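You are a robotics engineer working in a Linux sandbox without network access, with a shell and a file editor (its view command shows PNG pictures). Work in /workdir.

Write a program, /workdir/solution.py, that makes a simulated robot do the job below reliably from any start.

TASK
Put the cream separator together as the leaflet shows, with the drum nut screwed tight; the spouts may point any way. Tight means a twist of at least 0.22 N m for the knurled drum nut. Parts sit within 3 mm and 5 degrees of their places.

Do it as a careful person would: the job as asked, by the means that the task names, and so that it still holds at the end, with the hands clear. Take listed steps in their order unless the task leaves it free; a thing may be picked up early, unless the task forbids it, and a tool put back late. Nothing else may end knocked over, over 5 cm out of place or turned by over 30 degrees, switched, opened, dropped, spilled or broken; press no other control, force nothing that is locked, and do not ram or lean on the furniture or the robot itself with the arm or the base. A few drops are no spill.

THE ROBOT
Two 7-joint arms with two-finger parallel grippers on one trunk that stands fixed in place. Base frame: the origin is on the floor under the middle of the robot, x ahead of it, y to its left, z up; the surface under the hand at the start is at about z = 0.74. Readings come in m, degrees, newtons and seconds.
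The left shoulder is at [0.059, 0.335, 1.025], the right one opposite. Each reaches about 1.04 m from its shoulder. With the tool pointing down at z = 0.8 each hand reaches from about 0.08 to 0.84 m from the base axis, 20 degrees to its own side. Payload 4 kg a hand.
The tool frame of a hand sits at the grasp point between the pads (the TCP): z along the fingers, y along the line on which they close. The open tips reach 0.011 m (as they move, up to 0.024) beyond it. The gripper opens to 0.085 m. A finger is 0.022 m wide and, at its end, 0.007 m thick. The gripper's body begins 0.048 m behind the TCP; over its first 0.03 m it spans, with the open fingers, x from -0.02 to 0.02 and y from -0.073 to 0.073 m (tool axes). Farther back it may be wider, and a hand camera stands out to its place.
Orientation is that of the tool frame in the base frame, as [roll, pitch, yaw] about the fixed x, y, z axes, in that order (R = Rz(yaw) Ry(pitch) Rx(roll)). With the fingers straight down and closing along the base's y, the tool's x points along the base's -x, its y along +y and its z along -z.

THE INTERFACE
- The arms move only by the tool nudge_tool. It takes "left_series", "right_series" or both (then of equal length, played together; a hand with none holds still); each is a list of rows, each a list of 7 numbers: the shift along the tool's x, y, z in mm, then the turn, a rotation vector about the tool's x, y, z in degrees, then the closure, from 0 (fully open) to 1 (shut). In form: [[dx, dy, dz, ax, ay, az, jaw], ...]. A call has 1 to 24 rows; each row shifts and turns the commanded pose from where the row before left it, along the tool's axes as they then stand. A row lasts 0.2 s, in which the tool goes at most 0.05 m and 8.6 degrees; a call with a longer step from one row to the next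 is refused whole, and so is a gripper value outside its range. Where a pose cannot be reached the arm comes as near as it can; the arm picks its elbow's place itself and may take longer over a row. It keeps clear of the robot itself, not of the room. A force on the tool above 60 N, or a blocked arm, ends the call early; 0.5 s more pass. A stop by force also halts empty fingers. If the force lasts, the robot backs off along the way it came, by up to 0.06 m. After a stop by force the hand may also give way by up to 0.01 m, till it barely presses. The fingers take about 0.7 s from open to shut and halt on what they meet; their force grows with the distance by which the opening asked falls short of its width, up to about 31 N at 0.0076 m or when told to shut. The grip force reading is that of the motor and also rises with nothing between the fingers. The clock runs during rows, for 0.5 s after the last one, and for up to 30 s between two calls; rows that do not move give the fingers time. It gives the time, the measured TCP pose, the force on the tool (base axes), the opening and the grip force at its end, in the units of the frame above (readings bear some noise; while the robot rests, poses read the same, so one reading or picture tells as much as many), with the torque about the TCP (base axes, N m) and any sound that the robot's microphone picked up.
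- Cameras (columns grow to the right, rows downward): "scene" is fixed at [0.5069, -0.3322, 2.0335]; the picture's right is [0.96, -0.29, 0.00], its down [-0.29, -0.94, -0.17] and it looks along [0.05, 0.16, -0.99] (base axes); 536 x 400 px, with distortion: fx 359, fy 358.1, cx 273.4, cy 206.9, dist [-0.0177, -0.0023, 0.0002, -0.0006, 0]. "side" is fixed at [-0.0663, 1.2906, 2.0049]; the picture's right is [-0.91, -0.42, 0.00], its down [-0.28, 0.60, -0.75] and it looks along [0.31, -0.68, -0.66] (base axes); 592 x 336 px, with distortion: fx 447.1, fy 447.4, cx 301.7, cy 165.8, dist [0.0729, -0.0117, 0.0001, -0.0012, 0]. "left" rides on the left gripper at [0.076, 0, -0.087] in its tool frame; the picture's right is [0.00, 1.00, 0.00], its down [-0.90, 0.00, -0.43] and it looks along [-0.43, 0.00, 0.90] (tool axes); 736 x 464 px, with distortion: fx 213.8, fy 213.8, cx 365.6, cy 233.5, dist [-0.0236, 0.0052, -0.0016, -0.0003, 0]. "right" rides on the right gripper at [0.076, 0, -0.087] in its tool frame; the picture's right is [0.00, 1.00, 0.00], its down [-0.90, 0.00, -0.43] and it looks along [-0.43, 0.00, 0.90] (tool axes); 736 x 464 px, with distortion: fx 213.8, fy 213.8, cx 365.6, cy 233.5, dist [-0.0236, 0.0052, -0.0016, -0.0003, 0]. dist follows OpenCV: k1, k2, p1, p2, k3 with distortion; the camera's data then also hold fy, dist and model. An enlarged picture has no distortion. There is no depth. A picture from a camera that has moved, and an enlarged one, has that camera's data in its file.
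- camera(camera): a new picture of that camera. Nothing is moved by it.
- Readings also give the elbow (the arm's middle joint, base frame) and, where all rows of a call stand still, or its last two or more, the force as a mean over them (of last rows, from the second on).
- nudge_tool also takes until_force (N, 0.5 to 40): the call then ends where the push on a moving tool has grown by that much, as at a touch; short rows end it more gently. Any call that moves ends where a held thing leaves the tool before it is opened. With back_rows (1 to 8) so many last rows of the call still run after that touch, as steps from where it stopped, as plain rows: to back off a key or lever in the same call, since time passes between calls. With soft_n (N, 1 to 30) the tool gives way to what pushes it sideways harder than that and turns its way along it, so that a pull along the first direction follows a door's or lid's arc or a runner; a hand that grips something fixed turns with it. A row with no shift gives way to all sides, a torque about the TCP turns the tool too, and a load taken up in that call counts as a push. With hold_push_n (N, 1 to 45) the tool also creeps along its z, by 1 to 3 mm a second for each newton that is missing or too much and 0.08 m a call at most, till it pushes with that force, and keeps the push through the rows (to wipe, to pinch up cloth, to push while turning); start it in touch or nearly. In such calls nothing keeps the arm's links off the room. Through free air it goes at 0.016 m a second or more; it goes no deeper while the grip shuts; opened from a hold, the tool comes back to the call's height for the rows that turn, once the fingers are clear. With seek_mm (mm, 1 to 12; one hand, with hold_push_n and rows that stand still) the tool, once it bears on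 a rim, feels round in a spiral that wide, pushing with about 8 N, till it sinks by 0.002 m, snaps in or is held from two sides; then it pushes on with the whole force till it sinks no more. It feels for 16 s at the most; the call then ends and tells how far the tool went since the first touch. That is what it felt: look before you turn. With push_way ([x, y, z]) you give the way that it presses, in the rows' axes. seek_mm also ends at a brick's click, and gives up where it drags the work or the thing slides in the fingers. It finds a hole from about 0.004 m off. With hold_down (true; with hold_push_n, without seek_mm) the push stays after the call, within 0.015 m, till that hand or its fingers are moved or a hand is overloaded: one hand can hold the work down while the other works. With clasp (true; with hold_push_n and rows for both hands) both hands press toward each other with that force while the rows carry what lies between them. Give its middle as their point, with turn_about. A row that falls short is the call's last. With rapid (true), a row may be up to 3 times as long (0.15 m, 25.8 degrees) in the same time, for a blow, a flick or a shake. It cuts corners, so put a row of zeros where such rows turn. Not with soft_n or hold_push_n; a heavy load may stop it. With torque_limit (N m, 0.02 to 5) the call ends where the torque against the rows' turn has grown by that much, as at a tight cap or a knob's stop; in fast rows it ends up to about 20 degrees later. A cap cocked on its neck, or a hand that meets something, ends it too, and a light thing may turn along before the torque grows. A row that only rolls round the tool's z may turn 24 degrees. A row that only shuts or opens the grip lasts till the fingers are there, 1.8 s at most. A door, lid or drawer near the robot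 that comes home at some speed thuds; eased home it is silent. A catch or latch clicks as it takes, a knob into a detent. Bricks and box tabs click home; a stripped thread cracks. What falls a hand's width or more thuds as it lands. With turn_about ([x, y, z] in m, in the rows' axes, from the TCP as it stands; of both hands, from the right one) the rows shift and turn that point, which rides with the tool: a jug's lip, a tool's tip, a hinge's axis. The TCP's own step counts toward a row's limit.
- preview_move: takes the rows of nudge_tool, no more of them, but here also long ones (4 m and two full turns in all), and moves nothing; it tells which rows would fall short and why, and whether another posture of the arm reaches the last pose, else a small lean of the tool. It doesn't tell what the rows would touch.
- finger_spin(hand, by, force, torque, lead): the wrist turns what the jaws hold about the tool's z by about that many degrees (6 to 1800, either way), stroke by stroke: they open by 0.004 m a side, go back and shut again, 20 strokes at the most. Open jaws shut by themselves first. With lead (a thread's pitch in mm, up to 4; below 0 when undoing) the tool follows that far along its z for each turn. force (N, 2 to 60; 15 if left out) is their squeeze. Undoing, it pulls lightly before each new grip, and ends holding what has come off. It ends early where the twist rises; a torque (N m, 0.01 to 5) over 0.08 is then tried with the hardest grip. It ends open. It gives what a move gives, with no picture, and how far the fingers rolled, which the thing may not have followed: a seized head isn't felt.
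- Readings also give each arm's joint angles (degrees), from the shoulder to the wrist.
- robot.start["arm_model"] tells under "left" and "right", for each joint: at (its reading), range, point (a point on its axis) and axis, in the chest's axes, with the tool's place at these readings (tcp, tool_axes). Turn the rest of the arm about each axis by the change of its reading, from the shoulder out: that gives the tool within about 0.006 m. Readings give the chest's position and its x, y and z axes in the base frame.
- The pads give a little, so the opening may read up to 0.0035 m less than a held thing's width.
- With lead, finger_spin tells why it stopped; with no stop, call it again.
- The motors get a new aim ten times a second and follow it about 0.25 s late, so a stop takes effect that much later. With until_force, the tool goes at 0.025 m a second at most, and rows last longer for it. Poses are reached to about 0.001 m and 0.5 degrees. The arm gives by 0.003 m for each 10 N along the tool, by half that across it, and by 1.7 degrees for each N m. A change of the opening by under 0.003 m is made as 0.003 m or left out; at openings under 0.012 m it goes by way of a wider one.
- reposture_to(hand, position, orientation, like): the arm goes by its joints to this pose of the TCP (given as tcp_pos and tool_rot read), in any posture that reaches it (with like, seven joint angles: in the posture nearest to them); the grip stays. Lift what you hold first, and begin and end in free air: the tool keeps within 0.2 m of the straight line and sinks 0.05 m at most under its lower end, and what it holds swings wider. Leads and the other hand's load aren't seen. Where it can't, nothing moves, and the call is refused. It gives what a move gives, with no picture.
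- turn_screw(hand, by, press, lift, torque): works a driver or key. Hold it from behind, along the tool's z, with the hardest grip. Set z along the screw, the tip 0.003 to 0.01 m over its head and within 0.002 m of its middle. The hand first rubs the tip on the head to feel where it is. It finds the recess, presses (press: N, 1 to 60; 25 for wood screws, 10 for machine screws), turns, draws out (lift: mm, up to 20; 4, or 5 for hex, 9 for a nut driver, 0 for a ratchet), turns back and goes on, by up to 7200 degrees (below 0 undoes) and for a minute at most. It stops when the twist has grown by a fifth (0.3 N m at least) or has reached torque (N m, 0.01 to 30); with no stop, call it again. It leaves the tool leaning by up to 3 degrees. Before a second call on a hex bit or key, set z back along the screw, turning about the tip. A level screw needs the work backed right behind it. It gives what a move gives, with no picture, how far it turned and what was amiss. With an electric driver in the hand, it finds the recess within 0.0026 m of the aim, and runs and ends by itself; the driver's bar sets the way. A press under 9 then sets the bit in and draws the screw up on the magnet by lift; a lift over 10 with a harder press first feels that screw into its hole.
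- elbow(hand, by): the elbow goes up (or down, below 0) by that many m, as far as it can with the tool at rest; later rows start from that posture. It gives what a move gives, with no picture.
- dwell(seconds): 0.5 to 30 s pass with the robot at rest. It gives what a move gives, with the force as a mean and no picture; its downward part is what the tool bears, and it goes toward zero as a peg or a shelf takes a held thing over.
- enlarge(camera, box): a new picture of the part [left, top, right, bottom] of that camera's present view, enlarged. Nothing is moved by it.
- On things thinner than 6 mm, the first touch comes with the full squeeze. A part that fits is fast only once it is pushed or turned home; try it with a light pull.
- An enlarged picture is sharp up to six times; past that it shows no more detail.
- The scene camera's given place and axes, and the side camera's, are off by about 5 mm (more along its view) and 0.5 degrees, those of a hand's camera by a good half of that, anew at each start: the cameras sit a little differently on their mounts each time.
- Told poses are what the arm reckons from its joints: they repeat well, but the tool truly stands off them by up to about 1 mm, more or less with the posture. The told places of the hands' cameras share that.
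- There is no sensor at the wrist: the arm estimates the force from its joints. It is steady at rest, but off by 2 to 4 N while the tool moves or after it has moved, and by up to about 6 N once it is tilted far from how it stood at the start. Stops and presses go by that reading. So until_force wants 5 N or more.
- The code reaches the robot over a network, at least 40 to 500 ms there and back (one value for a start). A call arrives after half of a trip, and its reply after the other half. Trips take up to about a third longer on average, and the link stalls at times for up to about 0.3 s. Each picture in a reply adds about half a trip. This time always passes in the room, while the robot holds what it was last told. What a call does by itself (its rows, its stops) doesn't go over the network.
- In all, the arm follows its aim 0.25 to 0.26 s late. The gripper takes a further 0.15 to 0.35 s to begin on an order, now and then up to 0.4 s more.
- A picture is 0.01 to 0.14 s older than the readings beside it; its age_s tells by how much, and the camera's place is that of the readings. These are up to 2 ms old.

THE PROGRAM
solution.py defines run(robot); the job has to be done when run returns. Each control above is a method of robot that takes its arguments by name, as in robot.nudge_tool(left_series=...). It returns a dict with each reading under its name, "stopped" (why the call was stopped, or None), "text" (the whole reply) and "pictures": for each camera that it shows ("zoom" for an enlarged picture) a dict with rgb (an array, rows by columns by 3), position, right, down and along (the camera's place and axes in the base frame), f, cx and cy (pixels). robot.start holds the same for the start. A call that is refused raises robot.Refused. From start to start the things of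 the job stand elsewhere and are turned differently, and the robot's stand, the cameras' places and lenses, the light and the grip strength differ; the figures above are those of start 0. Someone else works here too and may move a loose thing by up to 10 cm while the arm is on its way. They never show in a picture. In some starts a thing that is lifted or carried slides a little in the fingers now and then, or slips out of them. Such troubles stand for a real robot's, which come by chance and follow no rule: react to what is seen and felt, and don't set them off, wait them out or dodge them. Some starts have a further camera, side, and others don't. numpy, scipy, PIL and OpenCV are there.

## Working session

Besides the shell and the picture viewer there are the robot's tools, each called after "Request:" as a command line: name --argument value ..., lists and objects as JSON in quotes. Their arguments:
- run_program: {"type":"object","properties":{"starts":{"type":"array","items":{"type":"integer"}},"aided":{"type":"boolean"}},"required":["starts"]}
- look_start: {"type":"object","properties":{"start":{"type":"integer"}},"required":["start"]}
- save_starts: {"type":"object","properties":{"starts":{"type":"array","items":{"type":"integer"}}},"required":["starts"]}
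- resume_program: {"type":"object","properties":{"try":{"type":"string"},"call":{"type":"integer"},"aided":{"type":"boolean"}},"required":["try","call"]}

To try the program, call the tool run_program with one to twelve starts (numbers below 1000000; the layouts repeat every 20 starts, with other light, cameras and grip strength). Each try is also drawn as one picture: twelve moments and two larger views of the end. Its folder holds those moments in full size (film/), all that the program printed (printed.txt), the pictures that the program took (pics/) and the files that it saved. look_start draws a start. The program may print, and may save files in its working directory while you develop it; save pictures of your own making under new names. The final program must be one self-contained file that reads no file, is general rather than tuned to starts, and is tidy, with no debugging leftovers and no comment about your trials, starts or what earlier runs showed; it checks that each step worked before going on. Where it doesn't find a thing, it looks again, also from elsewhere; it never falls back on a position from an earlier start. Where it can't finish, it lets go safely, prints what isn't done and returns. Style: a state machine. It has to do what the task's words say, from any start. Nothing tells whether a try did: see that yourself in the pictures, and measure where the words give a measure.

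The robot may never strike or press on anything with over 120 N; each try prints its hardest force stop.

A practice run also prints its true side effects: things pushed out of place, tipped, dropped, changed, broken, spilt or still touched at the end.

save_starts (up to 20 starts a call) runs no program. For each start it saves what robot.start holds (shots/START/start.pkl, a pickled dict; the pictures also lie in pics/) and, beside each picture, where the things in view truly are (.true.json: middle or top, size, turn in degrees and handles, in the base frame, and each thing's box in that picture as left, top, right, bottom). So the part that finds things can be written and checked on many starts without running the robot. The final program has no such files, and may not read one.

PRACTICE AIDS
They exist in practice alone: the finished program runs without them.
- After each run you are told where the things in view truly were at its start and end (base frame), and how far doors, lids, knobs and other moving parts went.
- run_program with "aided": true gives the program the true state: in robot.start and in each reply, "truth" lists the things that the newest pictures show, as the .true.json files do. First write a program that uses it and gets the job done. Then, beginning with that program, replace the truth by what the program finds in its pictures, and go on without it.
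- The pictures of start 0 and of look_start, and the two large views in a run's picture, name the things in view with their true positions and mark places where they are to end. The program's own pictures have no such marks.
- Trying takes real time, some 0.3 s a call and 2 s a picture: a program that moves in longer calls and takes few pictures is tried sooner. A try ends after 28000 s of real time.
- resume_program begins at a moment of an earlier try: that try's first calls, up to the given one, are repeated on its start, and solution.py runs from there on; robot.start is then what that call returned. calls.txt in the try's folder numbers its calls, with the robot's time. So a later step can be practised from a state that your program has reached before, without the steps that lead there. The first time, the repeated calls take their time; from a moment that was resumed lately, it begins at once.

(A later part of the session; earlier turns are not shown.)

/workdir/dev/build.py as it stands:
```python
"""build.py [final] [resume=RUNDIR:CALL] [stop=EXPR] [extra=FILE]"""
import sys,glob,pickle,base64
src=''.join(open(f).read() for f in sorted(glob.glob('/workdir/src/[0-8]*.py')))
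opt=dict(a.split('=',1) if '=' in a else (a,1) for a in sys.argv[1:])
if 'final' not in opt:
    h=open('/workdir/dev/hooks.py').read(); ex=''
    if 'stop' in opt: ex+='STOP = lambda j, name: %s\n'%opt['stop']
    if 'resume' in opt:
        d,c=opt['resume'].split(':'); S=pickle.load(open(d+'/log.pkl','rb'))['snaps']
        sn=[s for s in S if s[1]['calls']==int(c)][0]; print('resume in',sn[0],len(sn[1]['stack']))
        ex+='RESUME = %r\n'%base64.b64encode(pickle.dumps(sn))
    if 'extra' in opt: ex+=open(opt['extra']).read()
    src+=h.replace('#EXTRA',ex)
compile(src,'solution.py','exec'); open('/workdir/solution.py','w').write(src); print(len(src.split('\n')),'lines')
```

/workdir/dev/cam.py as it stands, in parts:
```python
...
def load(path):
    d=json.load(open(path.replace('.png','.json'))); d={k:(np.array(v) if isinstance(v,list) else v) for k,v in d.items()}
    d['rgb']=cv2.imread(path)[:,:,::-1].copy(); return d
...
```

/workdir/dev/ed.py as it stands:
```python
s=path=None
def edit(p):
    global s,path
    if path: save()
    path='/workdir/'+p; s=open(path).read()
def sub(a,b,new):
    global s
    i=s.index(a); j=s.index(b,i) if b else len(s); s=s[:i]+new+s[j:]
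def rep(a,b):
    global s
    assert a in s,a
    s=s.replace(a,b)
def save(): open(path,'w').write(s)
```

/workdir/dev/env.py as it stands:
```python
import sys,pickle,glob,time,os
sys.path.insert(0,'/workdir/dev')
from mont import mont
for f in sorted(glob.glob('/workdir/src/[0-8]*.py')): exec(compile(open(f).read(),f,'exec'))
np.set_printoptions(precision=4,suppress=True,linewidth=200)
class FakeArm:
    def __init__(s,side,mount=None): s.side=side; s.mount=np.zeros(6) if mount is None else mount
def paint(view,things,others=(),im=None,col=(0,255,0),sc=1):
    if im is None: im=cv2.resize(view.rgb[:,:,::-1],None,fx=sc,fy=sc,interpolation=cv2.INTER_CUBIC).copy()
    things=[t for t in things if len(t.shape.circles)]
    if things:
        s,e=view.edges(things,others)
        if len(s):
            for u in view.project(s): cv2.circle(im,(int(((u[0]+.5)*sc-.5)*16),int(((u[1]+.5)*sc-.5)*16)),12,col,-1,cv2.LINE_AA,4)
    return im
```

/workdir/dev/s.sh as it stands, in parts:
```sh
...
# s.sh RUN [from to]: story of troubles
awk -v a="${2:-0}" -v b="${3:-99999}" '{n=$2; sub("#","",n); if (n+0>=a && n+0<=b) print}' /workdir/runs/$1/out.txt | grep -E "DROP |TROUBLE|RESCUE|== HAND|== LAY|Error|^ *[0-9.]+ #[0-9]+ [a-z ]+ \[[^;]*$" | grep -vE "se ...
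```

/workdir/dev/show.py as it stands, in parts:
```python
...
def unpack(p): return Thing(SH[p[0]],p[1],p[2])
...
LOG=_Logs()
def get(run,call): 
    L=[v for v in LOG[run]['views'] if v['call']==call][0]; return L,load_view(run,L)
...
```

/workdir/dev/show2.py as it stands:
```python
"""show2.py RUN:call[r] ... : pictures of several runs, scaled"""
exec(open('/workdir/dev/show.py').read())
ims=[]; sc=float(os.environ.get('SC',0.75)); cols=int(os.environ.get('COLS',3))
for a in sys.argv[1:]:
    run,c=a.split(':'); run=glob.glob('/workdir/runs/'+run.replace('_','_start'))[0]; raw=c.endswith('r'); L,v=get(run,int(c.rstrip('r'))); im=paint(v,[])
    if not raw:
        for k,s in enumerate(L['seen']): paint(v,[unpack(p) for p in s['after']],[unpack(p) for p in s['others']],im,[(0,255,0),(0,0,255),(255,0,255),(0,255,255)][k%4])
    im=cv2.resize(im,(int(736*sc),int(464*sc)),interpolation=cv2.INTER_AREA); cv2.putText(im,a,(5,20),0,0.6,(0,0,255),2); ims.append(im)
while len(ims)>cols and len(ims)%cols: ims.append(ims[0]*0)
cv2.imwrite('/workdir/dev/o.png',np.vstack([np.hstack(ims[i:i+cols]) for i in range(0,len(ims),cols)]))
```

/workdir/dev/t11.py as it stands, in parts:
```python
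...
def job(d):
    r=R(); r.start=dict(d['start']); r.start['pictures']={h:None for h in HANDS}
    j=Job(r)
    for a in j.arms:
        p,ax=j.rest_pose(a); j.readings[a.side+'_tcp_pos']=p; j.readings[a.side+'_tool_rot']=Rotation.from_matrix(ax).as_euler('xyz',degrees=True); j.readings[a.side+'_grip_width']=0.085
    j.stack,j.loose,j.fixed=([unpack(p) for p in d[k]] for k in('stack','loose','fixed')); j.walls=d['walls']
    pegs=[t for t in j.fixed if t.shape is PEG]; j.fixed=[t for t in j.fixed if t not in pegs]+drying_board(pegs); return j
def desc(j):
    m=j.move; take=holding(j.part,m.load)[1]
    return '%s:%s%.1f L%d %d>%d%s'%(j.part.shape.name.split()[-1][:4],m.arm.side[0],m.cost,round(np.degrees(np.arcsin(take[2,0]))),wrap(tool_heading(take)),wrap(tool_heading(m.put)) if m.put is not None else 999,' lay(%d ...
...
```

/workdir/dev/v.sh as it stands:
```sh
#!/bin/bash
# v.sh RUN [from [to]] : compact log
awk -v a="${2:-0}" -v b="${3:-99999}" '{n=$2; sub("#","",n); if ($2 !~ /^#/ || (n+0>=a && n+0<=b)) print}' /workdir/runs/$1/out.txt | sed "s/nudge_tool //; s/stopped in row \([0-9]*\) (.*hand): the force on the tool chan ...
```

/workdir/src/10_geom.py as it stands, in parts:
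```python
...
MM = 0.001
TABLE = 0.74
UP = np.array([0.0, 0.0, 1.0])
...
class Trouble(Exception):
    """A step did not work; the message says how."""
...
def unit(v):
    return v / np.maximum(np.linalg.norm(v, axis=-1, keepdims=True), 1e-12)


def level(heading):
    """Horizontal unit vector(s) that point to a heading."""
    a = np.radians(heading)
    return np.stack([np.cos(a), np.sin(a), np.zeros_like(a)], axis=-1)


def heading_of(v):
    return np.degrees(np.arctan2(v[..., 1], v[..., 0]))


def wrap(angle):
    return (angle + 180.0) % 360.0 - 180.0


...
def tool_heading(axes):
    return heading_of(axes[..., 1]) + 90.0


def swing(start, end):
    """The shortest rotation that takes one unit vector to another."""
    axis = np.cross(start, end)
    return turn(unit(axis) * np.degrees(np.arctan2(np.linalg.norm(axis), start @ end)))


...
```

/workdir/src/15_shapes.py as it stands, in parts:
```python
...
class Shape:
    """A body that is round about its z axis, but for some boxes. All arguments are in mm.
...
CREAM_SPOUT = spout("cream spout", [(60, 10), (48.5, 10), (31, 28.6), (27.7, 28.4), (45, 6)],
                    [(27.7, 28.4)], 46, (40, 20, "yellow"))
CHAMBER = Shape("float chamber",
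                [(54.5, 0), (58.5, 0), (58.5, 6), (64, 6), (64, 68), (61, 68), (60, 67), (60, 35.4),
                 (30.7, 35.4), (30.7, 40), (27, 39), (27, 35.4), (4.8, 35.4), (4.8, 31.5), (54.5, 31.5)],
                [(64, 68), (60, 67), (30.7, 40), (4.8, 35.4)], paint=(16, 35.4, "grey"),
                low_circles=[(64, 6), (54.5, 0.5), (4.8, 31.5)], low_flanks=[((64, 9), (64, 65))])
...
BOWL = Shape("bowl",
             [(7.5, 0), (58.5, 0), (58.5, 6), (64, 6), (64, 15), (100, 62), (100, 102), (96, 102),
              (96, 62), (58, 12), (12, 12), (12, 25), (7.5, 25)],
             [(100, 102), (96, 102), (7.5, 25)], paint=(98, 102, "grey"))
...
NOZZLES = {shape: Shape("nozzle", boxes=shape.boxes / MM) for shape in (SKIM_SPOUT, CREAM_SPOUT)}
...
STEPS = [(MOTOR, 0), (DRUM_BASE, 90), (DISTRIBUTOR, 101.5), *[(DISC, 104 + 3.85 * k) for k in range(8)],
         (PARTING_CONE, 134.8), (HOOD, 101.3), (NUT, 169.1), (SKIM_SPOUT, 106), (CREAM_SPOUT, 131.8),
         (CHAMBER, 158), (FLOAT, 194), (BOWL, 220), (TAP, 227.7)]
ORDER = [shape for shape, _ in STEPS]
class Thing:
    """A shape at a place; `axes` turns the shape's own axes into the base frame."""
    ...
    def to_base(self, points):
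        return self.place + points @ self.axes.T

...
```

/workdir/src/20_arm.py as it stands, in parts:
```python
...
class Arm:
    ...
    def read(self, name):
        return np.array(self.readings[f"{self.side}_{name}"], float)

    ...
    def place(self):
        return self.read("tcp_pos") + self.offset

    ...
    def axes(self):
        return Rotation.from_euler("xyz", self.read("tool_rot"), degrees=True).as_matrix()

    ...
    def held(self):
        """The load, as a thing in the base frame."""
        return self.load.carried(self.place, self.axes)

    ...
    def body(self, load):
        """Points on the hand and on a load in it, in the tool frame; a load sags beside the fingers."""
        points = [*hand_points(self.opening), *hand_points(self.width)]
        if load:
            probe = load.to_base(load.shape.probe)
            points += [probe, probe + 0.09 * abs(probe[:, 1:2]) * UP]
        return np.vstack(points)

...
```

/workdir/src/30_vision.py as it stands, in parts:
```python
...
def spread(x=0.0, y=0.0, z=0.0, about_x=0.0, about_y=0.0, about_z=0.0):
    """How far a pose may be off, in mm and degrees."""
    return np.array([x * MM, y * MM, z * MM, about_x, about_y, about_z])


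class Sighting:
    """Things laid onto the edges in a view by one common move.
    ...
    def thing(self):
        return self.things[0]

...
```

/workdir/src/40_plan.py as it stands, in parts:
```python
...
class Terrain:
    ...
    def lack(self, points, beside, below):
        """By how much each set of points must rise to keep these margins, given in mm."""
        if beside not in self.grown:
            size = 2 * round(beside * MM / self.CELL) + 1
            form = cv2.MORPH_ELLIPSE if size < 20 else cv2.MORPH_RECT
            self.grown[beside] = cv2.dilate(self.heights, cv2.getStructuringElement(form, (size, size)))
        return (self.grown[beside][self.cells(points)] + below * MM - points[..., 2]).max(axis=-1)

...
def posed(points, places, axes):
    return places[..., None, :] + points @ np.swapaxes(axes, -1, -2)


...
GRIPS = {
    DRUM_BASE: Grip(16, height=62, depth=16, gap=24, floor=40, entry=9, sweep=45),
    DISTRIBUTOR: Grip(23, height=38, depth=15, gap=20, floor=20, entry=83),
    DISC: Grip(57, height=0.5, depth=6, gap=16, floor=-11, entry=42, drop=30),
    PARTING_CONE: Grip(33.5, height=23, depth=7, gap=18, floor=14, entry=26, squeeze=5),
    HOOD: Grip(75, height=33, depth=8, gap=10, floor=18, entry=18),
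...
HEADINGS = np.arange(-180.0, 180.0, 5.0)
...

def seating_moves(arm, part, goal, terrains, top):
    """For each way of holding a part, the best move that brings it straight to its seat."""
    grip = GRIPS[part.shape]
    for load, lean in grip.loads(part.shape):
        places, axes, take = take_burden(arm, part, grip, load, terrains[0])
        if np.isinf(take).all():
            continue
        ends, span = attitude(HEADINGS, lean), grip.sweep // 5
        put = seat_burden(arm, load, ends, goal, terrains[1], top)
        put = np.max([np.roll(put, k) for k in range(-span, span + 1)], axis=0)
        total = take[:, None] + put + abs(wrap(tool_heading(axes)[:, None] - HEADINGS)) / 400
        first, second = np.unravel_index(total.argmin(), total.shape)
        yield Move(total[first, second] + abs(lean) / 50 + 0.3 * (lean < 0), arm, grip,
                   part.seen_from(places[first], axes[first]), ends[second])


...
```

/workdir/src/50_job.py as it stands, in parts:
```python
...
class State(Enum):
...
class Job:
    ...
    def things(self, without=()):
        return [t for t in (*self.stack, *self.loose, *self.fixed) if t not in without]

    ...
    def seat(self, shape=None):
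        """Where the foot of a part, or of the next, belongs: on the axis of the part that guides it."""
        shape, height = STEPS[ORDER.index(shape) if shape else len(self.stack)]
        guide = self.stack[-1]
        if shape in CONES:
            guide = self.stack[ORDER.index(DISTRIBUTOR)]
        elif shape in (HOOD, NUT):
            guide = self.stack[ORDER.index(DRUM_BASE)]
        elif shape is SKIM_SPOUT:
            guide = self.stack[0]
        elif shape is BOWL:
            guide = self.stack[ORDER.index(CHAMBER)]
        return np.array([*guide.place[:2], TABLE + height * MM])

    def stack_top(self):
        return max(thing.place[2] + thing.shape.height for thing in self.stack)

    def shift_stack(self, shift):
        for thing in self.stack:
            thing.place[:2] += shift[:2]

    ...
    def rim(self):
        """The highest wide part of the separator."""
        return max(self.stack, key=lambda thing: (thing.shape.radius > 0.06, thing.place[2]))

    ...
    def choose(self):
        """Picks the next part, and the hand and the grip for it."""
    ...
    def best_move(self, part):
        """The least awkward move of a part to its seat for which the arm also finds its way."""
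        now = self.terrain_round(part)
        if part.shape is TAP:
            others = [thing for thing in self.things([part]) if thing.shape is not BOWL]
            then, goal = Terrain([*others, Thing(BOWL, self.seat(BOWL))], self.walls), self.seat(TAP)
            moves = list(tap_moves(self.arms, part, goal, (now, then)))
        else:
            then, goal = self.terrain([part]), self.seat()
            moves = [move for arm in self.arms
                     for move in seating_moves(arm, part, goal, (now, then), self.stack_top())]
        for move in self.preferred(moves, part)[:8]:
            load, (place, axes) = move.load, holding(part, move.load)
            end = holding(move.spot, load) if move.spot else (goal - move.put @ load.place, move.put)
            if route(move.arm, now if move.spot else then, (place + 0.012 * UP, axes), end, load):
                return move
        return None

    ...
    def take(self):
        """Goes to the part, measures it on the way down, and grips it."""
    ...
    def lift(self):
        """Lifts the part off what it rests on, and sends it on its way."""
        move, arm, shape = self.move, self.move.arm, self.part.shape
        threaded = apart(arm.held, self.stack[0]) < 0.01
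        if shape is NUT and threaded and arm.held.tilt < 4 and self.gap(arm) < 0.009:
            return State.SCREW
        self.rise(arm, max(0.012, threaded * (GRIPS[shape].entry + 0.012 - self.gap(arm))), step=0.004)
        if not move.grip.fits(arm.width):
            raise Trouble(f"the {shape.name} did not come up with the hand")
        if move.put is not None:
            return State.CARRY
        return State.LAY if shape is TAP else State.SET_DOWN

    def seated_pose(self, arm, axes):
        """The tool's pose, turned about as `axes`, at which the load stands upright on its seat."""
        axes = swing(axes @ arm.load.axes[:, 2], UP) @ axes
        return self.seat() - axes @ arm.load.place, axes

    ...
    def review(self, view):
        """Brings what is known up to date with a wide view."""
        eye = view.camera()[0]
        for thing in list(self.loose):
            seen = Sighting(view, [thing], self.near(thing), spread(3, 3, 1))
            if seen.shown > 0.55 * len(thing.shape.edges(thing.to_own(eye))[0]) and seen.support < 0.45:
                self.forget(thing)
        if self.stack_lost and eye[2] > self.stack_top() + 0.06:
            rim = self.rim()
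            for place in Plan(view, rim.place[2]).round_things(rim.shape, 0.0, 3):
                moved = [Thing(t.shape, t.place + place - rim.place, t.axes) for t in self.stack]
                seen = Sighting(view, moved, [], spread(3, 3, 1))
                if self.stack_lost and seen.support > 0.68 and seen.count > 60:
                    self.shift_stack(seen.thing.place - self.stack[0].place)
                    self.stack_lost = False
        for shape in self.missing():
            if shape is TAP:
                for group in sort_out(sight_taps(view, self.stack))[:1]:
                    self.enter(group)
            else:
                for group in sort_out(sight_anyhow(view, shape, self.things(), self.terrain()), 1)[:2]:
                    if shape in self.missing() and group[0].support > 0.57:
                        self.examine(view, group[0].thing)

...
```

```bash
cd /workdir && bash dev/v.sh 045_start123 416 443 | grep -v " see " | cut -c1-170; SC=0.55 COLS=4 python3 dev/show2.py 045_123:418r 045_123:420r 045_123:422r 045_123:442r
```

```text
 781.0 #416 TRUTH skim(+0.3 -0.1 862) cream(+0.2 +0.4 888) chamber(+0.0 +0.0 932) | motor est-true [-0.52 -0.67]
 781.0 #416 == CHOOSE 18 
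 781.0 #416 cpu 8
 781.0 #416 == TAKE 18 tap at [670.27 -105.82 752.92] tilt 93 right cost 4.81 lean 0 take 76 w8 h88 RESCUE spot [715.63 -341.65 752.92]
 794.0 #417 . r n=17 p=[692.3 -19.7 802.7] f=[0.1 -0.4 -0.1] w=22.4 j=[24 71 -11 30 11 80 47] 
 794.0 #418 TRUTH skim(+0.3 -0.1 862) cream(+0.2 +0.4 888) chamber(+0.0 +0.0 932) | motor est-true [-0.56 -0.7]
 796.2 #419 . r n=3 U8 p=[693.1 -21.2 781.] f=[-0.7 -0.4 -0.3] w=22.4 j=[23 72 -11 32 11 77 47] 
 796.2 #420 TRUTH skim(+0.3 -0.1 862) cream(+0.2 +0.4 888) chamber(+0.0 +0.0 932) | motor est-true [-0.56 -0.7]
 798.1 #421 . r n=3 U8 p=[692.6 -20. 766.] f=[0. -0.6 0.2] w=22.4 j=[23 73 -11 32 11 76 47] 
 798.1 #422 TRUTH skim(+0.3 -0.1 862) cream(+0.2 +0.4 888) chamber(+0.0 +0.0 932) | motor est-true [-0.56 -0.7]
 800.0 #423 . r n=1 p=[692.8 -19.9 766.4] f=[-0.1 -0.8 0.2] w=8.8 j=[23 73 -11 32 11 76 47] 
 800.0 #423 == LIFT 18 
 802.1 #424 . r n=4 p=[692.5 -20.9 777.7] f=[0.6 -0.9 0.2] w=8.8 j=[23 72 -11 32 11 77 47] 
 802.1 #424 == LAY 18 right cost 4.8 spot [715.63 -341.65 752.92] tool z [0. -0. -1.]
 810.4 #425 . r n=24 p=[409.8 -61.7 982.9] f=[-0.5 -0.7 3.] w=8.8 j=[12 50 -10 65 -27 106 -21] 
 816.1 #426 . r n=24 p=[698. -343.6 999.] f=[0.5 -0.7 -0.6] w=8.8 j=[2 48 20 44 -22 89 -78] 
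 817.9 #427 . r n=6 p=[693. -425.4 924.7] f=[-2. -0.9 0.2] w=8.8 j=[0 53 25 48 -20 82 -86] 
 817.9 #428 TRUTH skim(+1.8 +4.1 866) cream(+0.8 -0.2 888) chamber(+1.0 -2.0 933) | motor est-true [-0.56 -0.7]
 826.7 #429 . r n=18 U8 p=[693.2 -426.3 766.7] f=[-1.7 0.6 3.8] w=8.8 j=[-1 62 22 58 -24 64 -83] 
 826.7 #429 before release: held-seat [102.87 -136.71 -206.06] tilt 93.0 hand dir [-0.26 -0.97]
 826.7 #430 TRUTH skim(+1.8 +4.1 866) cream(+0.8 -0.2 888) chamber(+1.0 -2.0 933) | motor est-true [-0.56 -0.7]
 828.2 #431 . r n=1 p=[692.5 -426.2 764.2] f=[-1. -0.3 1.3] w=22.4 j=[-1 62 22 59 -24 64 -83] 
 828.2 #431 after release
 828.2 #432 TRUTH skim(+1.8 +4.1 866) cream(+0.8 -0.2 888) chamber(+1.0 -2.0 933) | motor est-true [-0.56 -0.7]
 829.5 #433 . r n=2 p=[692.6 -426.9 799.3] f=[-2. 1.2 -1.] w=22.4 j=[0 60 23 58 -23 68 -83] 
 829.5 #433 == CHOOSE 18 
 829.5 #433 == TAKE 18 bowl at [862.38 -320.58 740.] tilt 0 right cost 0.42 lean 20 take 20 w5 h89 put 20
 835.5 #434 . r n=19 p=[826.5 -227.8 883.2] f=[-1.5 1.4 -0.6] w=25.2 j=[5 59 -1 43 -5 58 17] 
 835.5 #435 TRUTH skim(+1.8 +4.1 866) cream(+0.8 -0.2 888) chamber(+1.0 -2.0 933) | motor est-true [-0.56 -0.7]
 838.6 #436 . r n=5 U8 p=[826.6 -227.3 836.6] f=[-2.2 -0.2 0.] w=25.2 j=[5 62 -1 46 -5 53 17] 
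 838.6 #437 TRUTH skim(+1.8 +4.1 866) cream(+0.8 -0.2 888) chamber(+1.0 -2.0 933) | motor est-true [-0.56 -0.7]
 840.4 #438 . r n=1 p=[827.2 -229.1 839.4] f=[-1.9 0. 1.1] w=2.9 j=[6 62 0 46 -4 53 16] 
 840.4 #438 == LIFT 18 
 841.9 #439 . r n=4 p=[826. -227.8 847.5] f=[-0.4 -0.1 -2.5] w=2.3 j=[5 61 -1 45 -5 55 17] 
 841.9 #439 == CARRY 18 
 846.7 #440 . r n=21 p=[613.3 -203.8 1084.6] f=[-0.9 0.5 -3.6] w=2.3 j=[10 21 -2 76 -2 63 9] 
 846.7 #441 TRUTH skim(+1.8 +4.1 866) cream(+0.8 -0.2 888) chamber(+1.0 -2.0 933) | motor est-true [-0.56 -0.7]
 846.7 #442 TRUTH skim(+1.8 +4.1 866) cream(+0.8 -0.2 888) chamber(+1.0 -2.0 933) | motor est-true [-0.56 -0.7]
 849.3 #443 . r n=6 p=[574.8 -119.8 1092.3] f=[-0.3 0.2 -4.3] w=2.3 j=[24 19 -2 78 7 63 -7] 
 849.3 #443 == FIT 18 
```

View /workdir/dev/o.png

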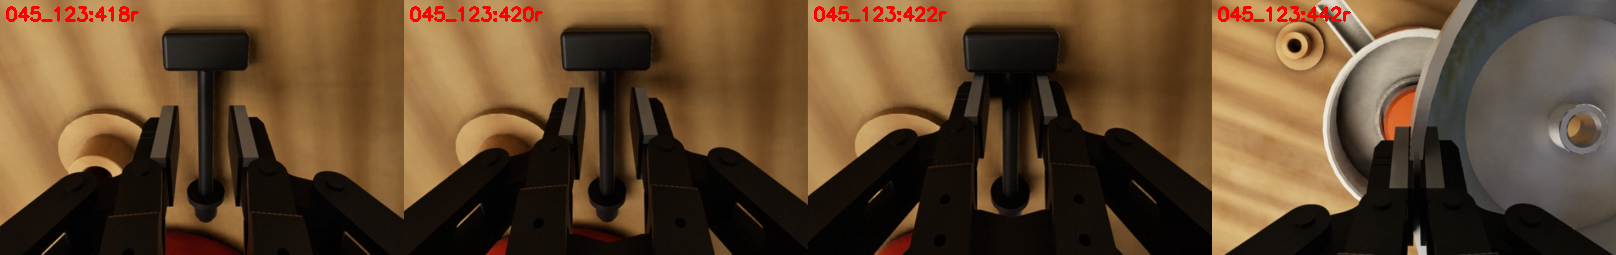

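```bash
cd /workdir && cat > /tmp/e.py <<'E'
exec(open('/workdir/dev/ed.py').read())
edit('src/40_plan.py')
rep('''def seating_moves(arm, part, goal, terrains, top):
    """For each way of holding a part, the best move that brings it straight to its seat."""
    grip = GRIPS[part.shape]
''','''def hindrance(part, goal, loose):
    """For each heading of a seated part, how much a nozzle on it is in the way of the loose things."""
    points = [thing.to_base(thing.shape.probe)[:, :2] for thing in loose if thing is not part]
    if part.shape not in NOZZLES or not points:
        return np.zeros(len(HEADINGS))
    ends = goal + (part.shape.boxes[0, 1, 0] - 0.015) * level(HEADINGS)
    return np.interp(KDTree(np.vstack(points)).query(ends[:, :2])[0], [0.03, 0.06, 0.1], [3.0, 0.5, 0.0])


def seating_moves(arm, part, goal, terrains, top, loose=()):
    """For each way of holding a part, the best move that brings it straight to its seat."""
    grip, nozzle = GRIPS[part.shape], hindrance(part, goal, loose)
''')
rep('''        total = take[:, None] + put + abs(wrap(tool_heading(axes)[:, None] - HEADINGS)) / 400
''','''        turns = wrap(HEADINGS - tool_heading(axes)[:, None])
        total = take[:, None] + put + abs(turns) / 400
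        total += np.interp(heading_of(part.axes[:, 0]) + turns, HEADINGS, nozzle, period=360)
''')
save()
edit('src/50_job.py')
rep('''            moves = [move for arm in self.arms
                     for move in seating_moves(arm, part, goal, (now, then), self.stack_top())]
''','''            moves = [move for arm in self.arms
                     for move in seating_moves(arm, part, goal, (now, then), self.stack_top(), self.loose)]
''')
rep('''        return np.array([*guide.place[:2], TABLE + height * MM])
''','''        place = np.array([*guide.place[:2], TABLE + height * MM])
        if shape in (CREAM_SPOUT, CHAMBER, BOWL):
            # The play of these joints is used to keep their offsets from adding up.
            back = (self.stack[0].place - place) * [1, 1, 0]
            place += unit(back) * min(np.linalg.norm(back), 0.8 * MM)
        return place
''')
rep('''            raise Trouble(f"the {shape.name} did not come up with the hand")
''','''            raise Trouble(f"the {shape.name} did not come up with the hand")
        if arm.held.lowest < TABLE + 0.05:
            self.draw_out(arm)
''')
rep('''    def seated_pose(self, arm, axes):''','''    def draw_out(self, arm):
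        """Takes a load the shortest way from under a nozzle or the bowl, if it is there."""
        shifts = (np.arange(0, 0.08, 0.01)[:, None, None] * level(HEADINGS[::6])).reshape(-1, 3)
        terrain = self.terrain()
        over = terrain.lack(arm.held.to_base(arm.load.shape.probe) + shifts[:, None], 6, 0) > 0.045
        free = ~over & (terrain.lack(posed(arm.body(arm.load), arm.place + shifts, arm.axes), 2, 0) < 0)
        if over[0] and free.any():
            arm.move((arm.place + shifts[free.argmax()], arm.axes), step=0.005, until_force=8.0)

    def seated_pose(self, arm, axes):''')
rep('''                moved = [Thing(t.shape, t.place + place - rim.place, t.axes) for t in self.stack]
                seen = Sighting(view, moved, [], spread(3, 3, 1))
                if self.stack_lost and seen.support > 0.68 and seen.count > 60:
                    self.shift_stack(seen.thing.place - self.stack[0].place)
''','''                moved = [Thing(t.shape, t.place + place - rim.place, t.axes) for t in self.stack]
                seen = Sighting(view, [moved.pop(self.stack.index(rim))], moved, spread(3, 3, 1))
                if self.stack_lost and seen.support > 0.68 and seen.count > 60:
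                    self.shift_stack(seen.thing.place - rim.place)
''')
save()
E
python3 /tmp/e.py && cat dev/t11.py
```

```text
"""offline plan of all the steps from the first CHOOSE snapshot of runs"""
exec(open('/workdir/dev/show.py').read())
def note(*a): pass
class R: Refused=KeyError
def job(d):
    r=R(); r.start=dict(d['start']); r.start['pictures']={h:None for h in HANDS}
    j=Job(r)
    for a in j.arms:
        p,ax=j.rest_pose(a); j.readings[a.side+'_tcp_pos']=p; j.readings[a.side+'_tool_rot']=Rotation.from_matrix(ax).as_euler('xyz',degrees=True); j.readings[a.side+'_grip_width']=0.085
    j.stack,j.loose,j.fixed=([unpack(p) for p in d[k]] for k in('stack','loose','fixed')); j.walls=d['walls']
    pegs=[t for t in j.fixed if t.shape is PEG]; j.fixed=[t for t in j.fixed if t not in pegs]+drying_board(pegs); return j
def desc(j):
    m=j.move; take=holding(j.part,m.load)[1]
    return '%s:%s%.1f L%d %d>%d%s'%(j.part.shape.name.split()[-1][:4],m.arm.side[0],m.cost,round(np.degrees(np.arcsin(take[2,0]))),wrap(tool_heading(take)),wrap(tool_heading(m.put)) if m.put is not None else 999,' lay(%d,%d)'%tuple(m.spot.middle[:2]*1000) if m.spot else '')
if __file__.endswith('t11.py'):
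  for run in sys.argv[1:]:
    d=[s for n,s in LOG[run]['snaps'] if n=='CHOOSE'][0]; j=job(d); out=[]
    tap=[t for t in j.loose if t.shape is TAP]
    while len(j.stack)<len(STEPS):
        shape=ORDER[len(j.stack)]; t=time.time()
        try: st=j.choose()
        except Trouble as e: st=None
        if st is State.TAKE:
            if shape is TAP or j.move.cost>2.6 : out.append(desc(j))
            j.loose.remove(j.part)
            if j.move.spot: j.loose.append(j.move.spot); continue
            ax=j.move.put@j.move.load.axes
        else:
            out.append(('MISSING ' if st else 'INFEASIBLE ')+shape.name); ax=np.eye(3)
            if not st: j.loose.remove([t for t in j.loose if t.shape is shape][0])
        j.stack.append(Thing(shape,j.seat(),swing(ax[:,2],UP)@ax))
    print(run[5:],'motor',np.round(j.stack[0].place[:2]*1000),'tap',[(np.round(t.middle[:2]*1000),round(heading_of(-t.axes[:,2]))) for t in tap],' | '.join(out),'%.1fs'%(time.time()-t))
```

```bash
cd /workdir && cat > dev/t42.py <<'E'
exec(open('/workdir/dev/t11.py').read().split("if __file__")[0])
for run in sorted(sum([glob.glob('/workdir/runs/%s_*'%a) for a in sys.argv[1:]],[])):
    d=[s for n,s in LOG[run]['snaps'] if n=='CHOOSE' and len(s['stack'])==14]
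    if not d: continue
    j=job(d[0]); out=[]
    while len(j.stack)<len(STEPS):
        shape=ORDER[len(j.stack)]
        try: st=j.choose()
        except Trouble as e: st=None
        if st is not State.TAKE: out.append('FAIL '+shape.name); break
        j.loose.remove(j.part)
        if j.move.spot: out.append(desc(j)); j.loose.append(j.move.spot); continue
        ax=j.move.put@j.move.load.axes; j.stack.append(Thing(shape,j.seat(),swing(ax[:,2],UP)@ax))
        if shape in NOZZLES:
            end=j.stack[-1].to_base(np.array([shape.boxes[0,1,0]-0.015,0,0]))
            out.append(desc(j)+' gap %.0f'%(1e3*min(np.linalg.norm((t.to_base(t.shape.probe)-end)[:,:2],axis=1).min() for t in j.loose)))
        elif j.move.cost>2.6: out.append(desc(j))
    print(run[-12:],' | '.join(out))
E
(python3 dev/t42.py 044 > /tmp/a.txt &  python3 dev/t42.py 040 > /tmp/b.txt; wait); cat /tmp/a.txt /tmp/b.txt
```

```text
044_start116 spou:l2.1 L20 -48>-50 gap 136 | spou:r0.4 L0 6>5 gap 164 | tap:r3.8 L0 -31>999 lay(617,-208)
044_start117 spou:r2.1 L0 16>15 gap 119 | spou:r0.5 L0 27>25 gap 123 | tap:r4.0 L50 91>125
044_start118 spou:l2.8 L40 -90>-45 gap 195 | spou:r1.9 L30 46>20 gap 211 | tap:r4.7 L0 46>999 lay(657,-271) | tap:r2.7 L45 105>155
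044_start119 spou:r2.0 L0 22>-20 gap 272 | spou:r0.6 L0 57>45 gap 167
044_start120 spou:r1.9 L0 11>-20 gap 101 | spou:r0.5 L0 26>0 gap 99
044_start121 spou:l2.1 L20 -54>-40 gap 141 | spou:r0.5 L0 25>0 gap 105 | tap:r3.9 L12 2>999 lay(657,71)
044_start122 spou:r2.0 L0 29>25 gap 112 | spou:r0.5 L0 -30>-5 gap 115
044_start123 spou:r1.9 L0 -63>0 gap 108 | spou:r1.4 L30 -17>-15 gap 99 | tap:r4.4 L0 76>999 lay(702,-391)
044_start124 spou:r1.8 L0 -50>20 gap 107 | spou:r0.6 L0 51>30 gap 105 | tap:l3.4 L0 -108>999 lay(708,322)
044_start125 spou:r1.9 L0 -15>-15 gap 122 | spou:r0.4 L0 -15>-15 gap 243 | tap:l3.3 L0 -38>999 lay(577,288)
044_start126 spou:r2.1 L0 10>-25 gap 180 | spou:r0.5 L0 -21>-25 gap 133 | tap:l4.6 L0 -94>999 lay(546,-6) | tap:r2.6 L45 -45>145
044_start127 spou:r2.3 L-10 -26>-5 gap 92 | spou:r0.4 L0 -12>5 gap 103 | tap:r4.5 L12 46>999 lay(700,-168)
040_start104 spou:r1.7 L0 43>0 gap 99 | spou:r0.6 L0 41>20 gap 106 | tap:l3.4 L0 -105>999 lay(708,322)
040_start106 spou:r2.0 L0 6>-25 gap 166 | spou:r0.5 L0 -24>-25 gap 131 | tap:l4.6 L0 -94>999 lay(546,-6) | tap:r2.6 L45 -45>145
040_start107 spou:r2.3 L-10 -9>15 gap 92 | spou:r0.4 L0 -12>5 gap 103 | tap:r4.2 L-12 45>999 lay(700,-208)
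040_start108 spou:r2.1 L-10 -53>70 gap 103 | spou:r0.4 L0 18>20 gap 158 | tap:r4.2 L0 1>999 lay(700,-111)
040_start110 spou:r1.5 L0 -32>-45 gap 205 | spou:r1.5 L30 11>-10 gap 118 | tap:l4.2 L0 0>999 lay(508,362)
040_start111 spou:r1.9 L0 32>0 gap 103 | spou:r0.7 L0 46>-5 gap 102 | tap:r3.9 L-12 -95>999 lay(668,-322)
040_start112 spou:r1.7 L0 -15>-20 gap 100 | spou:r0.6 L0 20>-25 gap 102 | tap:r4.1 L24 50>999 lay(548,322)
040_start113 spou:r1.7 L0 23>0 gap 153 | spou:r0.5 L0 3>5 gap 101 | tap:r3.4 L12 -47>999 lay(708,-322)
040_start115 spou:r2.6 L-10 -16>110 gap 244 | spou:r0.9 L0 -28>-70 gap 168 | tap:r2.8 L45 -80>-130
```

```bash
cd /workdir && grep -h "== TAKE 14" runs/044_*/out.txt runs/040_*/out.txt | awk '{for(i=1;i<=NF;i++) if($i=="tilt") printf "%s ", $(i+2)} END{print ""}'; cat > dev/tr.sh <<'E'
#!/bin/bash
# tr.sh RUN : true offsets after each check
awk '/TRUTH/{t=$0} /TROUBLE/{print} /before release/{b=$0; sub(/.*before release:/,"",b)} /== CHOOSE|== FINISH/{sub(/.*TRUTH/,"",t); print $4,$5,t,"|",b; b=""}' /workdir/runs/$1/out.txt | sed 's/  */ /g; s/\[ /[/g' | cut -c1-240 | head -${2:-14}
E
python3 dev/build.py resume=runs/044_start123:349 extra=dev/x_truth.py
```

```text
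right right right right right right left right right right right right right right right right left right right right right right right 
resume in CHOOSE 14
2402 lines
```

Request:
resume_program --try "044_start123" --call 349 --aided true

```text
start 123: the program ran to its end; ended at 890 s after 122 calls; force stops 0; side effects: none; picture: runs/046_start123/film.png
truly, at the start (base frame, m): separator motor base middle [0.613, -0.205, 0.796], turned -5.0 degrees; drum base middle [0.444, -0.022, 0.787], turned -97.0 degrees; brass distributor middle [0.596, -0.381, 0.768], turned 150.0 degrees; cone disc middle [0.421, 0.282, 0.771], turned -86.0 degrees; cone disc middle [0.427, 0.194, 0.771], turned -86.0 degrees; cone disc middle [0.433, 0.106, 0.771], turned -86.0 degrees; cone disc middle [0.509, 0.288, 0.771], turned -86.0 degrees; cone disc middle [0.515, 0.2, 0.771], turned -86.0 degrees; cone disc middle [0.521, 0.112, 0.771], turned -86.0 degrees; cone disc middle [0.597, 0.294, 0.771], turned -86.0 degrees; cone disc middle [0.603, 0.206, 0.771], turned -86.0 degrees; blue parting cone middle [0.609, 0.118, 0.776], turned -86.0 degrees; drum hood middle [0.387, -0.282, 0.774], turned 107.0 degrees; white skim spout middle [0.393, -0.541, 0.756], turned 147.0 degrees; yellow cream spout middle [0.856, -0.595, 0.756], turned 34.0 degrees; float chamber middle [0.593, -0.644, 0.774], turned 102.0 degrees
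truly, at the end (base frame, m): separator motor base middle [0.613, -0.205, 0.796], turned -5.0 degrees; drum base middle [0.613, -0.205, 0.875], turned -99.0 degrees; drum hood middle [0.613, -0.206, 0.875], turned 104.0 degrees; white skim spout middle [0.598, -0.18, 0.862], turned -149.0 degrees; yellow cream spout middle [0.626, -0.224, 0.888], turned 37.0 degrees; float chamber middle [0.613, -0.207, 0.932], turned 102.0 degrees; orange float middle [0.613, -0.207, 0.944], turned 144.0 degrees; milk hopper middle [0.613, -0.208, 1.01], turned -20.0 degrees; black tap key middle [0.613, -0.208, 1.028], turned 175.0 degrees; knurled drum nut middle [0.613, -0.205, 0.917], turned 49.0 degrees
stack 20
```

```bash
cd /workdir && bash dev/tr.sh $(ls runs | tail -1)
```

```text
CHOOSE 14 | 
CHOOSE 15 skim(+0.7 -1.1 862) | motor est-true [-0.36 -1.18] | held-seat [0.43 -0.36 -0.79] tilt 0.3 hand dir [-0.03 1. ]
CHOOSE 16 skim(+0.7 -1.1 862) cream(-0.8 -0.6 888) | motor est-true [-0.09 -0.93] | held-seat [-0.23 0.34 -0.24] tilt 0.2 hand dir [0.14 0.99]
CHOOSE 17 skim(+0.7 -1.1 862) cream(-0.8 -0.6 888) chamber(+0.0 -1.0 932) | motor est-true [-0.11 -0.99] | held-seat [-0.34 -0.42 -0.54] tilt 0.3 hand dir [0.1 0.99]
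CHOOSE 18 skim(+0.7 -1.1 862) cream(-0.8 -0.6 888) chamber(+0.0 -1.0 932) float(+0.0 -1.0 944) | motor est-true [-1.52 0.11] | held-seat [0.63 -0.1 1.75] tilt 0.0 hand dir [-0.96 -0.27]
CHOOSE 18 skim(+0.7 -1.1 862) cream(-0.8 -0.6 888) chamber(+0.0 -1.0 932) float(+0.0 -1.0 944) | motor est-true [-1.28 -0.05] | held-seat [104.81 -135.8 -205.18] tilt 92.9 hand dir [-0.26 -0.97]
CHOOSE 19 skim(+0.7 -1.1 862) cream(-0.8 -0.6 888) chamber(+0.0 -1.0 932) float(+0.0 -1.0 944) hopper(+0.0 -1.0 1010) | motor est-true [-1.29 -0.02] | held-seat [0.51 0.51 0.35] tilt 0.2 hand dir [-0.38 0.93]
CHOOSE 20 skim(+0.7 -1.1 862) cream(-0.8 -0.6 888) chamber(+0.0 -2.0 932) float(+0.0 -2.0 944) hopper(+0.0 -3.0 1010) tap(+0.0 -3.0 1028) | motor est-true [-1.26 -2.71] | held-seat [0.15 0.12 -1.58] tilt 0.1 hand dir [-0.09 -1. ]
FINISH 20 skim(+0.7 -1.1 862) cream(-0.8 -0.6 888) chamber(+0.0 -2.0 932) float(+0.0 -2.0 944) hopper(+0.0 -3.0 1010) tap(+0.0 -3.0 1028) | motor est-true [-1.26 -2.71] | 
```

```bash
cd /workdir && cat > dev/t43.py <<'E'
exec(open('/workdir/dev/show.py').read())
for run in sorted(sum([glob.glob('/workdir/runs/%s_*'%a) for a in sys.argv[1:]],[])):
    out=[]
    for v in LOG[run]['views']:
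        for s in v['seen']:
            if len(s['before'])==19 and s['state'] in('FIT','CHECK'):
                r=unit((v['told'][0]-s['before'][-1][1])*[1,1,0]); t=np.cross(UP,r); e=(s['after'][0][1]-s['before'][0][1])*1e3
                out.append('#%d %s %.2f r%+.1f t%+.1f'%(v['call'],s['state'][0],s['support'],e@r,e@t))
    print(run[-12:],' | '.join(out))
E
python3 dev/t43.py 044 046; c=$(python3 dev/t43.py 046 | grep -o "#[0-9]*" | tr -d '#' | tr '\n' ' '); set -- $c; SC=0.75 COLS=3 python3 dev/show2.py 046_123:$1 046_123:$2 046_123:$3
```

```text
044_start116 #430 F 0.81 r-0.3 t-0.5 | #432 F 0.77 r-0.1 t+0.3 | #436 C 0.86 r+0.0 t-0.1
044_start117 #406 F 0.72 r+1.0 t+1.1 | #408 F 0.79 r+0.2 t+0.0 | #412 C 0.88 r+2.1 t-0.4
044_start118 #491 F 0.73 r+1.2 t-1.1 | #493 F 0.75 r-0.0 t-0.0 | #497 C 0.80 r+0.8 t+0.4
044_start119 #393 F 0.74 r-0.3 t-1.9 | #395 F 0.80 r-0.2 t-0.3 | #399 C 0.81 r+1.5 t+0.3
044_start120 #464 F 0.78 r+1.3 t-1.4 | #466 F 0.77 r+0.1 t-0.1 | #470 C 0.84 r+1.6 t+0.1
044_start121 #458 F 0.71 r+2.6 t+0.5 | #460 F 0.71 r+0.0 t-0.2 | #464 C 0.83 r+1.3 t-0.5
044_start122 #457 F 0.86 r+2.5 t+0.1 | #459 F 0.88 r+0.2 t-0.1 | #463 C 0.96 r+0.7 t-0.5
044_start123 #462 F 0.58 r+3.7 t+1.6 | #464 F 0.57 r+0.6 t+0.3 | #468 C 0.88 r-1.8 t+0.7
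044_start124 #447 F 0.70 r+2.2 t-0.4 | #449 F 0.73 r+0.1 t+0.1 | #453 C 0.86 r+0.4 t+0.1
044_start125 #499 F 0.74 r+3.2 t-0.1 | #501 F 0.72 r+0.1 t-0.2 | #505 C 0.81 r-0.1 t+0.1
044_start126 #503 F 0.72 r+1.6 t-0.7 | #505 F 0.77 r+0.0 t-0.4 | #509 C 0.78 r+1.4 t+0.3
044_start127 #457 F 0.79 r+1.7 t+0.6 | #459 F 0.78 r-0.1 t-0.3 | #463 C 0.87 r+0.5 t+0.2
046_start123 #462 F 0.80 r+2.8 t+0.2 | #464 F 0.85 r-0.1 t+0.1 | #470 C 0.87 r+1.7 t-0.1
```

View /workdir/dev/o.png

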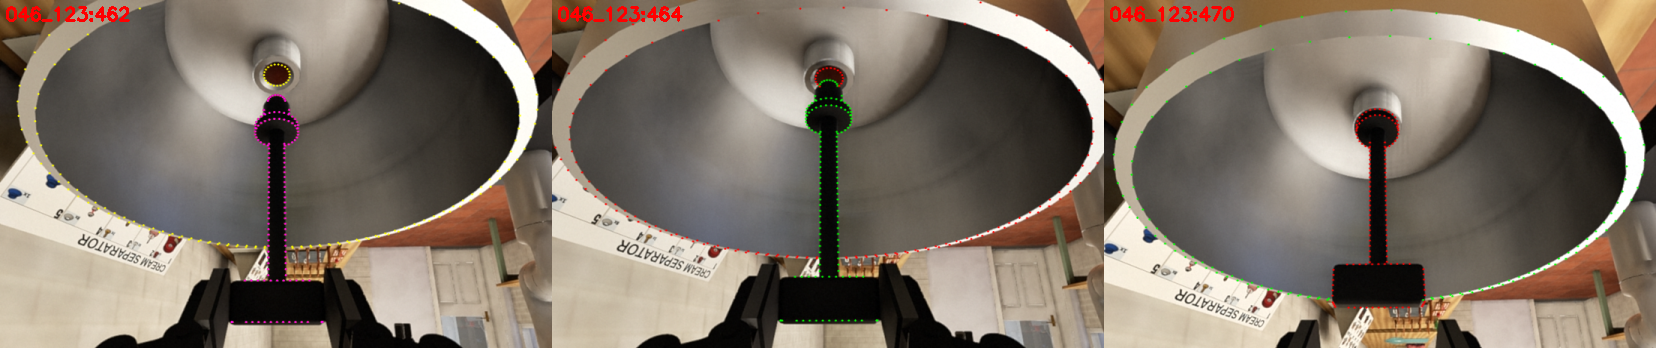

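```bash
cd /workdir && python3 - <<'E'
import json,glob
seen={}
for f in glob.glob('shots/*/pics/*.true.json'):
    for t in json.load(open(f))['things']: seen.setdefault(t['name'],set()).add((tuple(t['size']),tuple(t.get('foot_top_z',()))))
for k,v in seen.items(): print(k,sorted(v)[:2])
E
cat > dev/t44.py <<'E'
exec(open('/workdir/dev/show.py').read())
def bowl(c): return Shape("bowl",BOWL.outline/MM,c,paint=BOWL.paint)
rows=[]
for run in sorted(sum([glob.glob('/workdir/runs/%s_*'%a) for a in sys.argv[1:]],[])):
    V=[(v,s) for v in LOG[run]['views'] for s in v['seen'] if len(s['before'])==19 and s['state']=='FIT']
    if not V: continue
    v,s=V[0]; L,view=get(run,v['call']); b=unpack(s['before'][-1]); tap=[unpack(p) for p in s['others']]
    r=unit((v['told'][0]-b.place)*[1,1,0]); t=np.cross(UP,r); out=[]
    for c in ([(100,102),(96,102),(7.5,25)],[(100,102),(96,102)],[(7.5,25),(12,25)]):
        for z in (0.5,4):
            S=Sighting(view,[Thing(bowl(c),b.place)],tap,spread(3,3,z)); e=(S.thing.place-b.place)*1e3
            out+=[S.support,e@r,e@t,e[2]]
    rows.append(out); print(run[-12:],' | '.join('%.2f %+.1f %+.1f %+.1f'%tuple(out[k:k+4]) for k in range(0,24,4)))
print(np.mean(rows,0).reshape(-1,4).round(2)); print(np.std(rows,0).reshape(-1,4).round(2))
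E
python3 dev/t44.py 044 046
```

```text
separator motor base [((0.172, 0.172, 0.112), (0.74, 0.852))]
drum base [((0.08, 0.08, 0.093), (0.74, 0.833))]
brass distributor [((0.056, 0.053, 0.057), (0.74, 0.797))]
cone disc [((0.058, 0.058, 0.017), (0.763, 0.78))]
blue parting cone [((0.058, 0.058, 0.027), (0.763, 0.79))]
drum hood [((0.075, 0.073, 0.068), (0.74, 0.808))]
white skim spout [((0.128, 0.189, 0.032), (0.74, 0.772))]
yellow cream spout [((0.128, 0.174, 0.032), (0.74, 0.772))]
float chamber [((0.128, 0.128, 0.068), (0.74, 0.808))]
044_start116 0.80 -0.3 -0.6 -0.4 | 0.80 -0.3 -0.6 -0.4 | 0.88 -0.3 -0.6 -0.4 | 0.88 -0.3 -0.6 -0.4 | 0.57 +1.7 -1.0 +0.0 | 0.55 +2.2 -0.9 +0.5
044_start117 0.74 +1.0 +1.1 -0.2 | 0.74 +1.0 +1.1 -0.2 | 0.77 +1.0 +1.1 -0.2 | 0.77 +1.0 +1.1 -0.2 | 0.45 +2.0 +0.7 -0.1 | 0.53 +4.6 +0.9 +2.3
044_start118 0.72 +1.1 -1.1 +0.3 | 0.72 +1.1 -1.1 +0.3 | 0.77 +1.1 -1.1 +0.3 | 0.77 +1.1 -1.1 +0.3 | 0.51 +2.7 -1.5 +0.0 | 0.60 +5.1 -1.1 +2.6
044_start119 0.77 -0.4 -1.9 -0.6 | 0.77 -0.4 -1.9 -0.6 | 0.81 -0.4 -1.9 -0.6 | 0.81 -0.4 -1.9 -0.6 | 0.67 +1.6 -2.0 +0.0 | 0.63 +3.2 -1.8 +1.7
044_start120 0.73 +1.3 -1.4 -0.2 | 0.73 +1.3 -1.4 -0.2 | 0.81 +1.3 -1.4 -0.2 | 0.81 +1.3 -1.4 -0.2 | 0.53 +2.6 -0.7 -0.0 | 0.64 +6.0 -1.1 +3.3
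044_start121 0.73 +2.6 +0.5 -0.3 | 0.73 +2.6 +0.5 -0.4 | 0.79 +2.6 +0.5 -0.3 | 0.79 +2.6 +0.5 -0.4 | 0.62 +4.3 +1.2 -0.1 | 0.60 +3.5 +1.2 -1.1
044_start122 0.87 +2.5 +0.1 -0.3 | 0.87 +2.5 +0.1 -0.3 | 0.94 +2.5 +0.1 -0.3 | 0.94 +2.5 +0.1 -0.3 | 0.55 +4.2 +0.5 -0.1 | 0.70 +5.7 -0.0 +1.6
044_start123 0.58 +3.8 +1.7 -0.2 | 0.58 +3.7 +1.7 -0.3 | 0.58 -0.6 +2.7 -0.5 | 0.58 -0.6 +2.7 -0.5 | 0.58 +3.2 +1.4 -0.0 | 0.66 +6.1 +1.2 +2.6
044_start124 0.72 +2.1 -0.3 -0.3 | 0.72 +2.1 -0.3 -0.3 | 0.80 +2.1 -0.3 -0.3 | 0.80 +2.1 -0.3 -0.3 | 0.60 +3.8 -0.0 +0.0 | 0.62 +5.4 -0.2 +1.7
044_start125 0.72 +3.2 -0.0 +0.1 | 0.72 +3.2 -0.0 +0.1 | 0.80 +3.2 -0.0 +0.1 | 0.80 +3.2 -0.0 +0.1 | 0.58 +4.5 +0.1 +0.1 | 0.64 +6.6 +0.1 +2.2
044_start126 0.72 +1.6 -0.7 +0.1 | 0.72 +1.6 -0.7 +0.1 | 0.77 +1.6 -0.7 +0.1 | 0.77 +1.6 -0.7 +0.1 | 0.45 +3.0 -1.3 -0.0 | 0.55 +5.5 -0.7 +2.6
044_start127 0.79 +1.7 +0.6 -0.2 | 0.79 +1.7 +0.6 -0.2 | 0.81 +1.7 +0.6 -0.2 | 0.83 +1.7 +0.6 -0.2 | 0.55 +3.3 +0.1 -0.1 | 0.57 +3.0 +0.2 -0.3
046_start123 0.78 +2.8 +0.2 -0.8 | 0.78 +2.8 +0.2 -0.8 | 0.82 +2.8 +0.2 -0.8 | 0.83 +2.8 +0.2 -0.8 | 0.70 +4.7 +0.3 +0.0 | 0.66 +5.4 +0.3 +0.7
[[ 0.74  1.78 -0.14 -0.23]
 [ 0.74  1.77 -0.15 -0.24]
 [ 0.8   1.44 -0.07 -0.25]
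 [ 0.8   1.44 -0.06 -0.25]
 [ 0.57  3.19 -0.16 -0.02]
 [ 0.61  4.78 -0.16  1.58]]
[[0.06 1.2  0.96 0.28]
 [0.06 1.19 0.96 0.28]
 [0.08 1.21 1.14 0.28]
 [0.08 1.21 1.14 0.29]
 [0.07 1.02 1.01 0.05]
 [0.05 1.33 0.89 1.23]]
```

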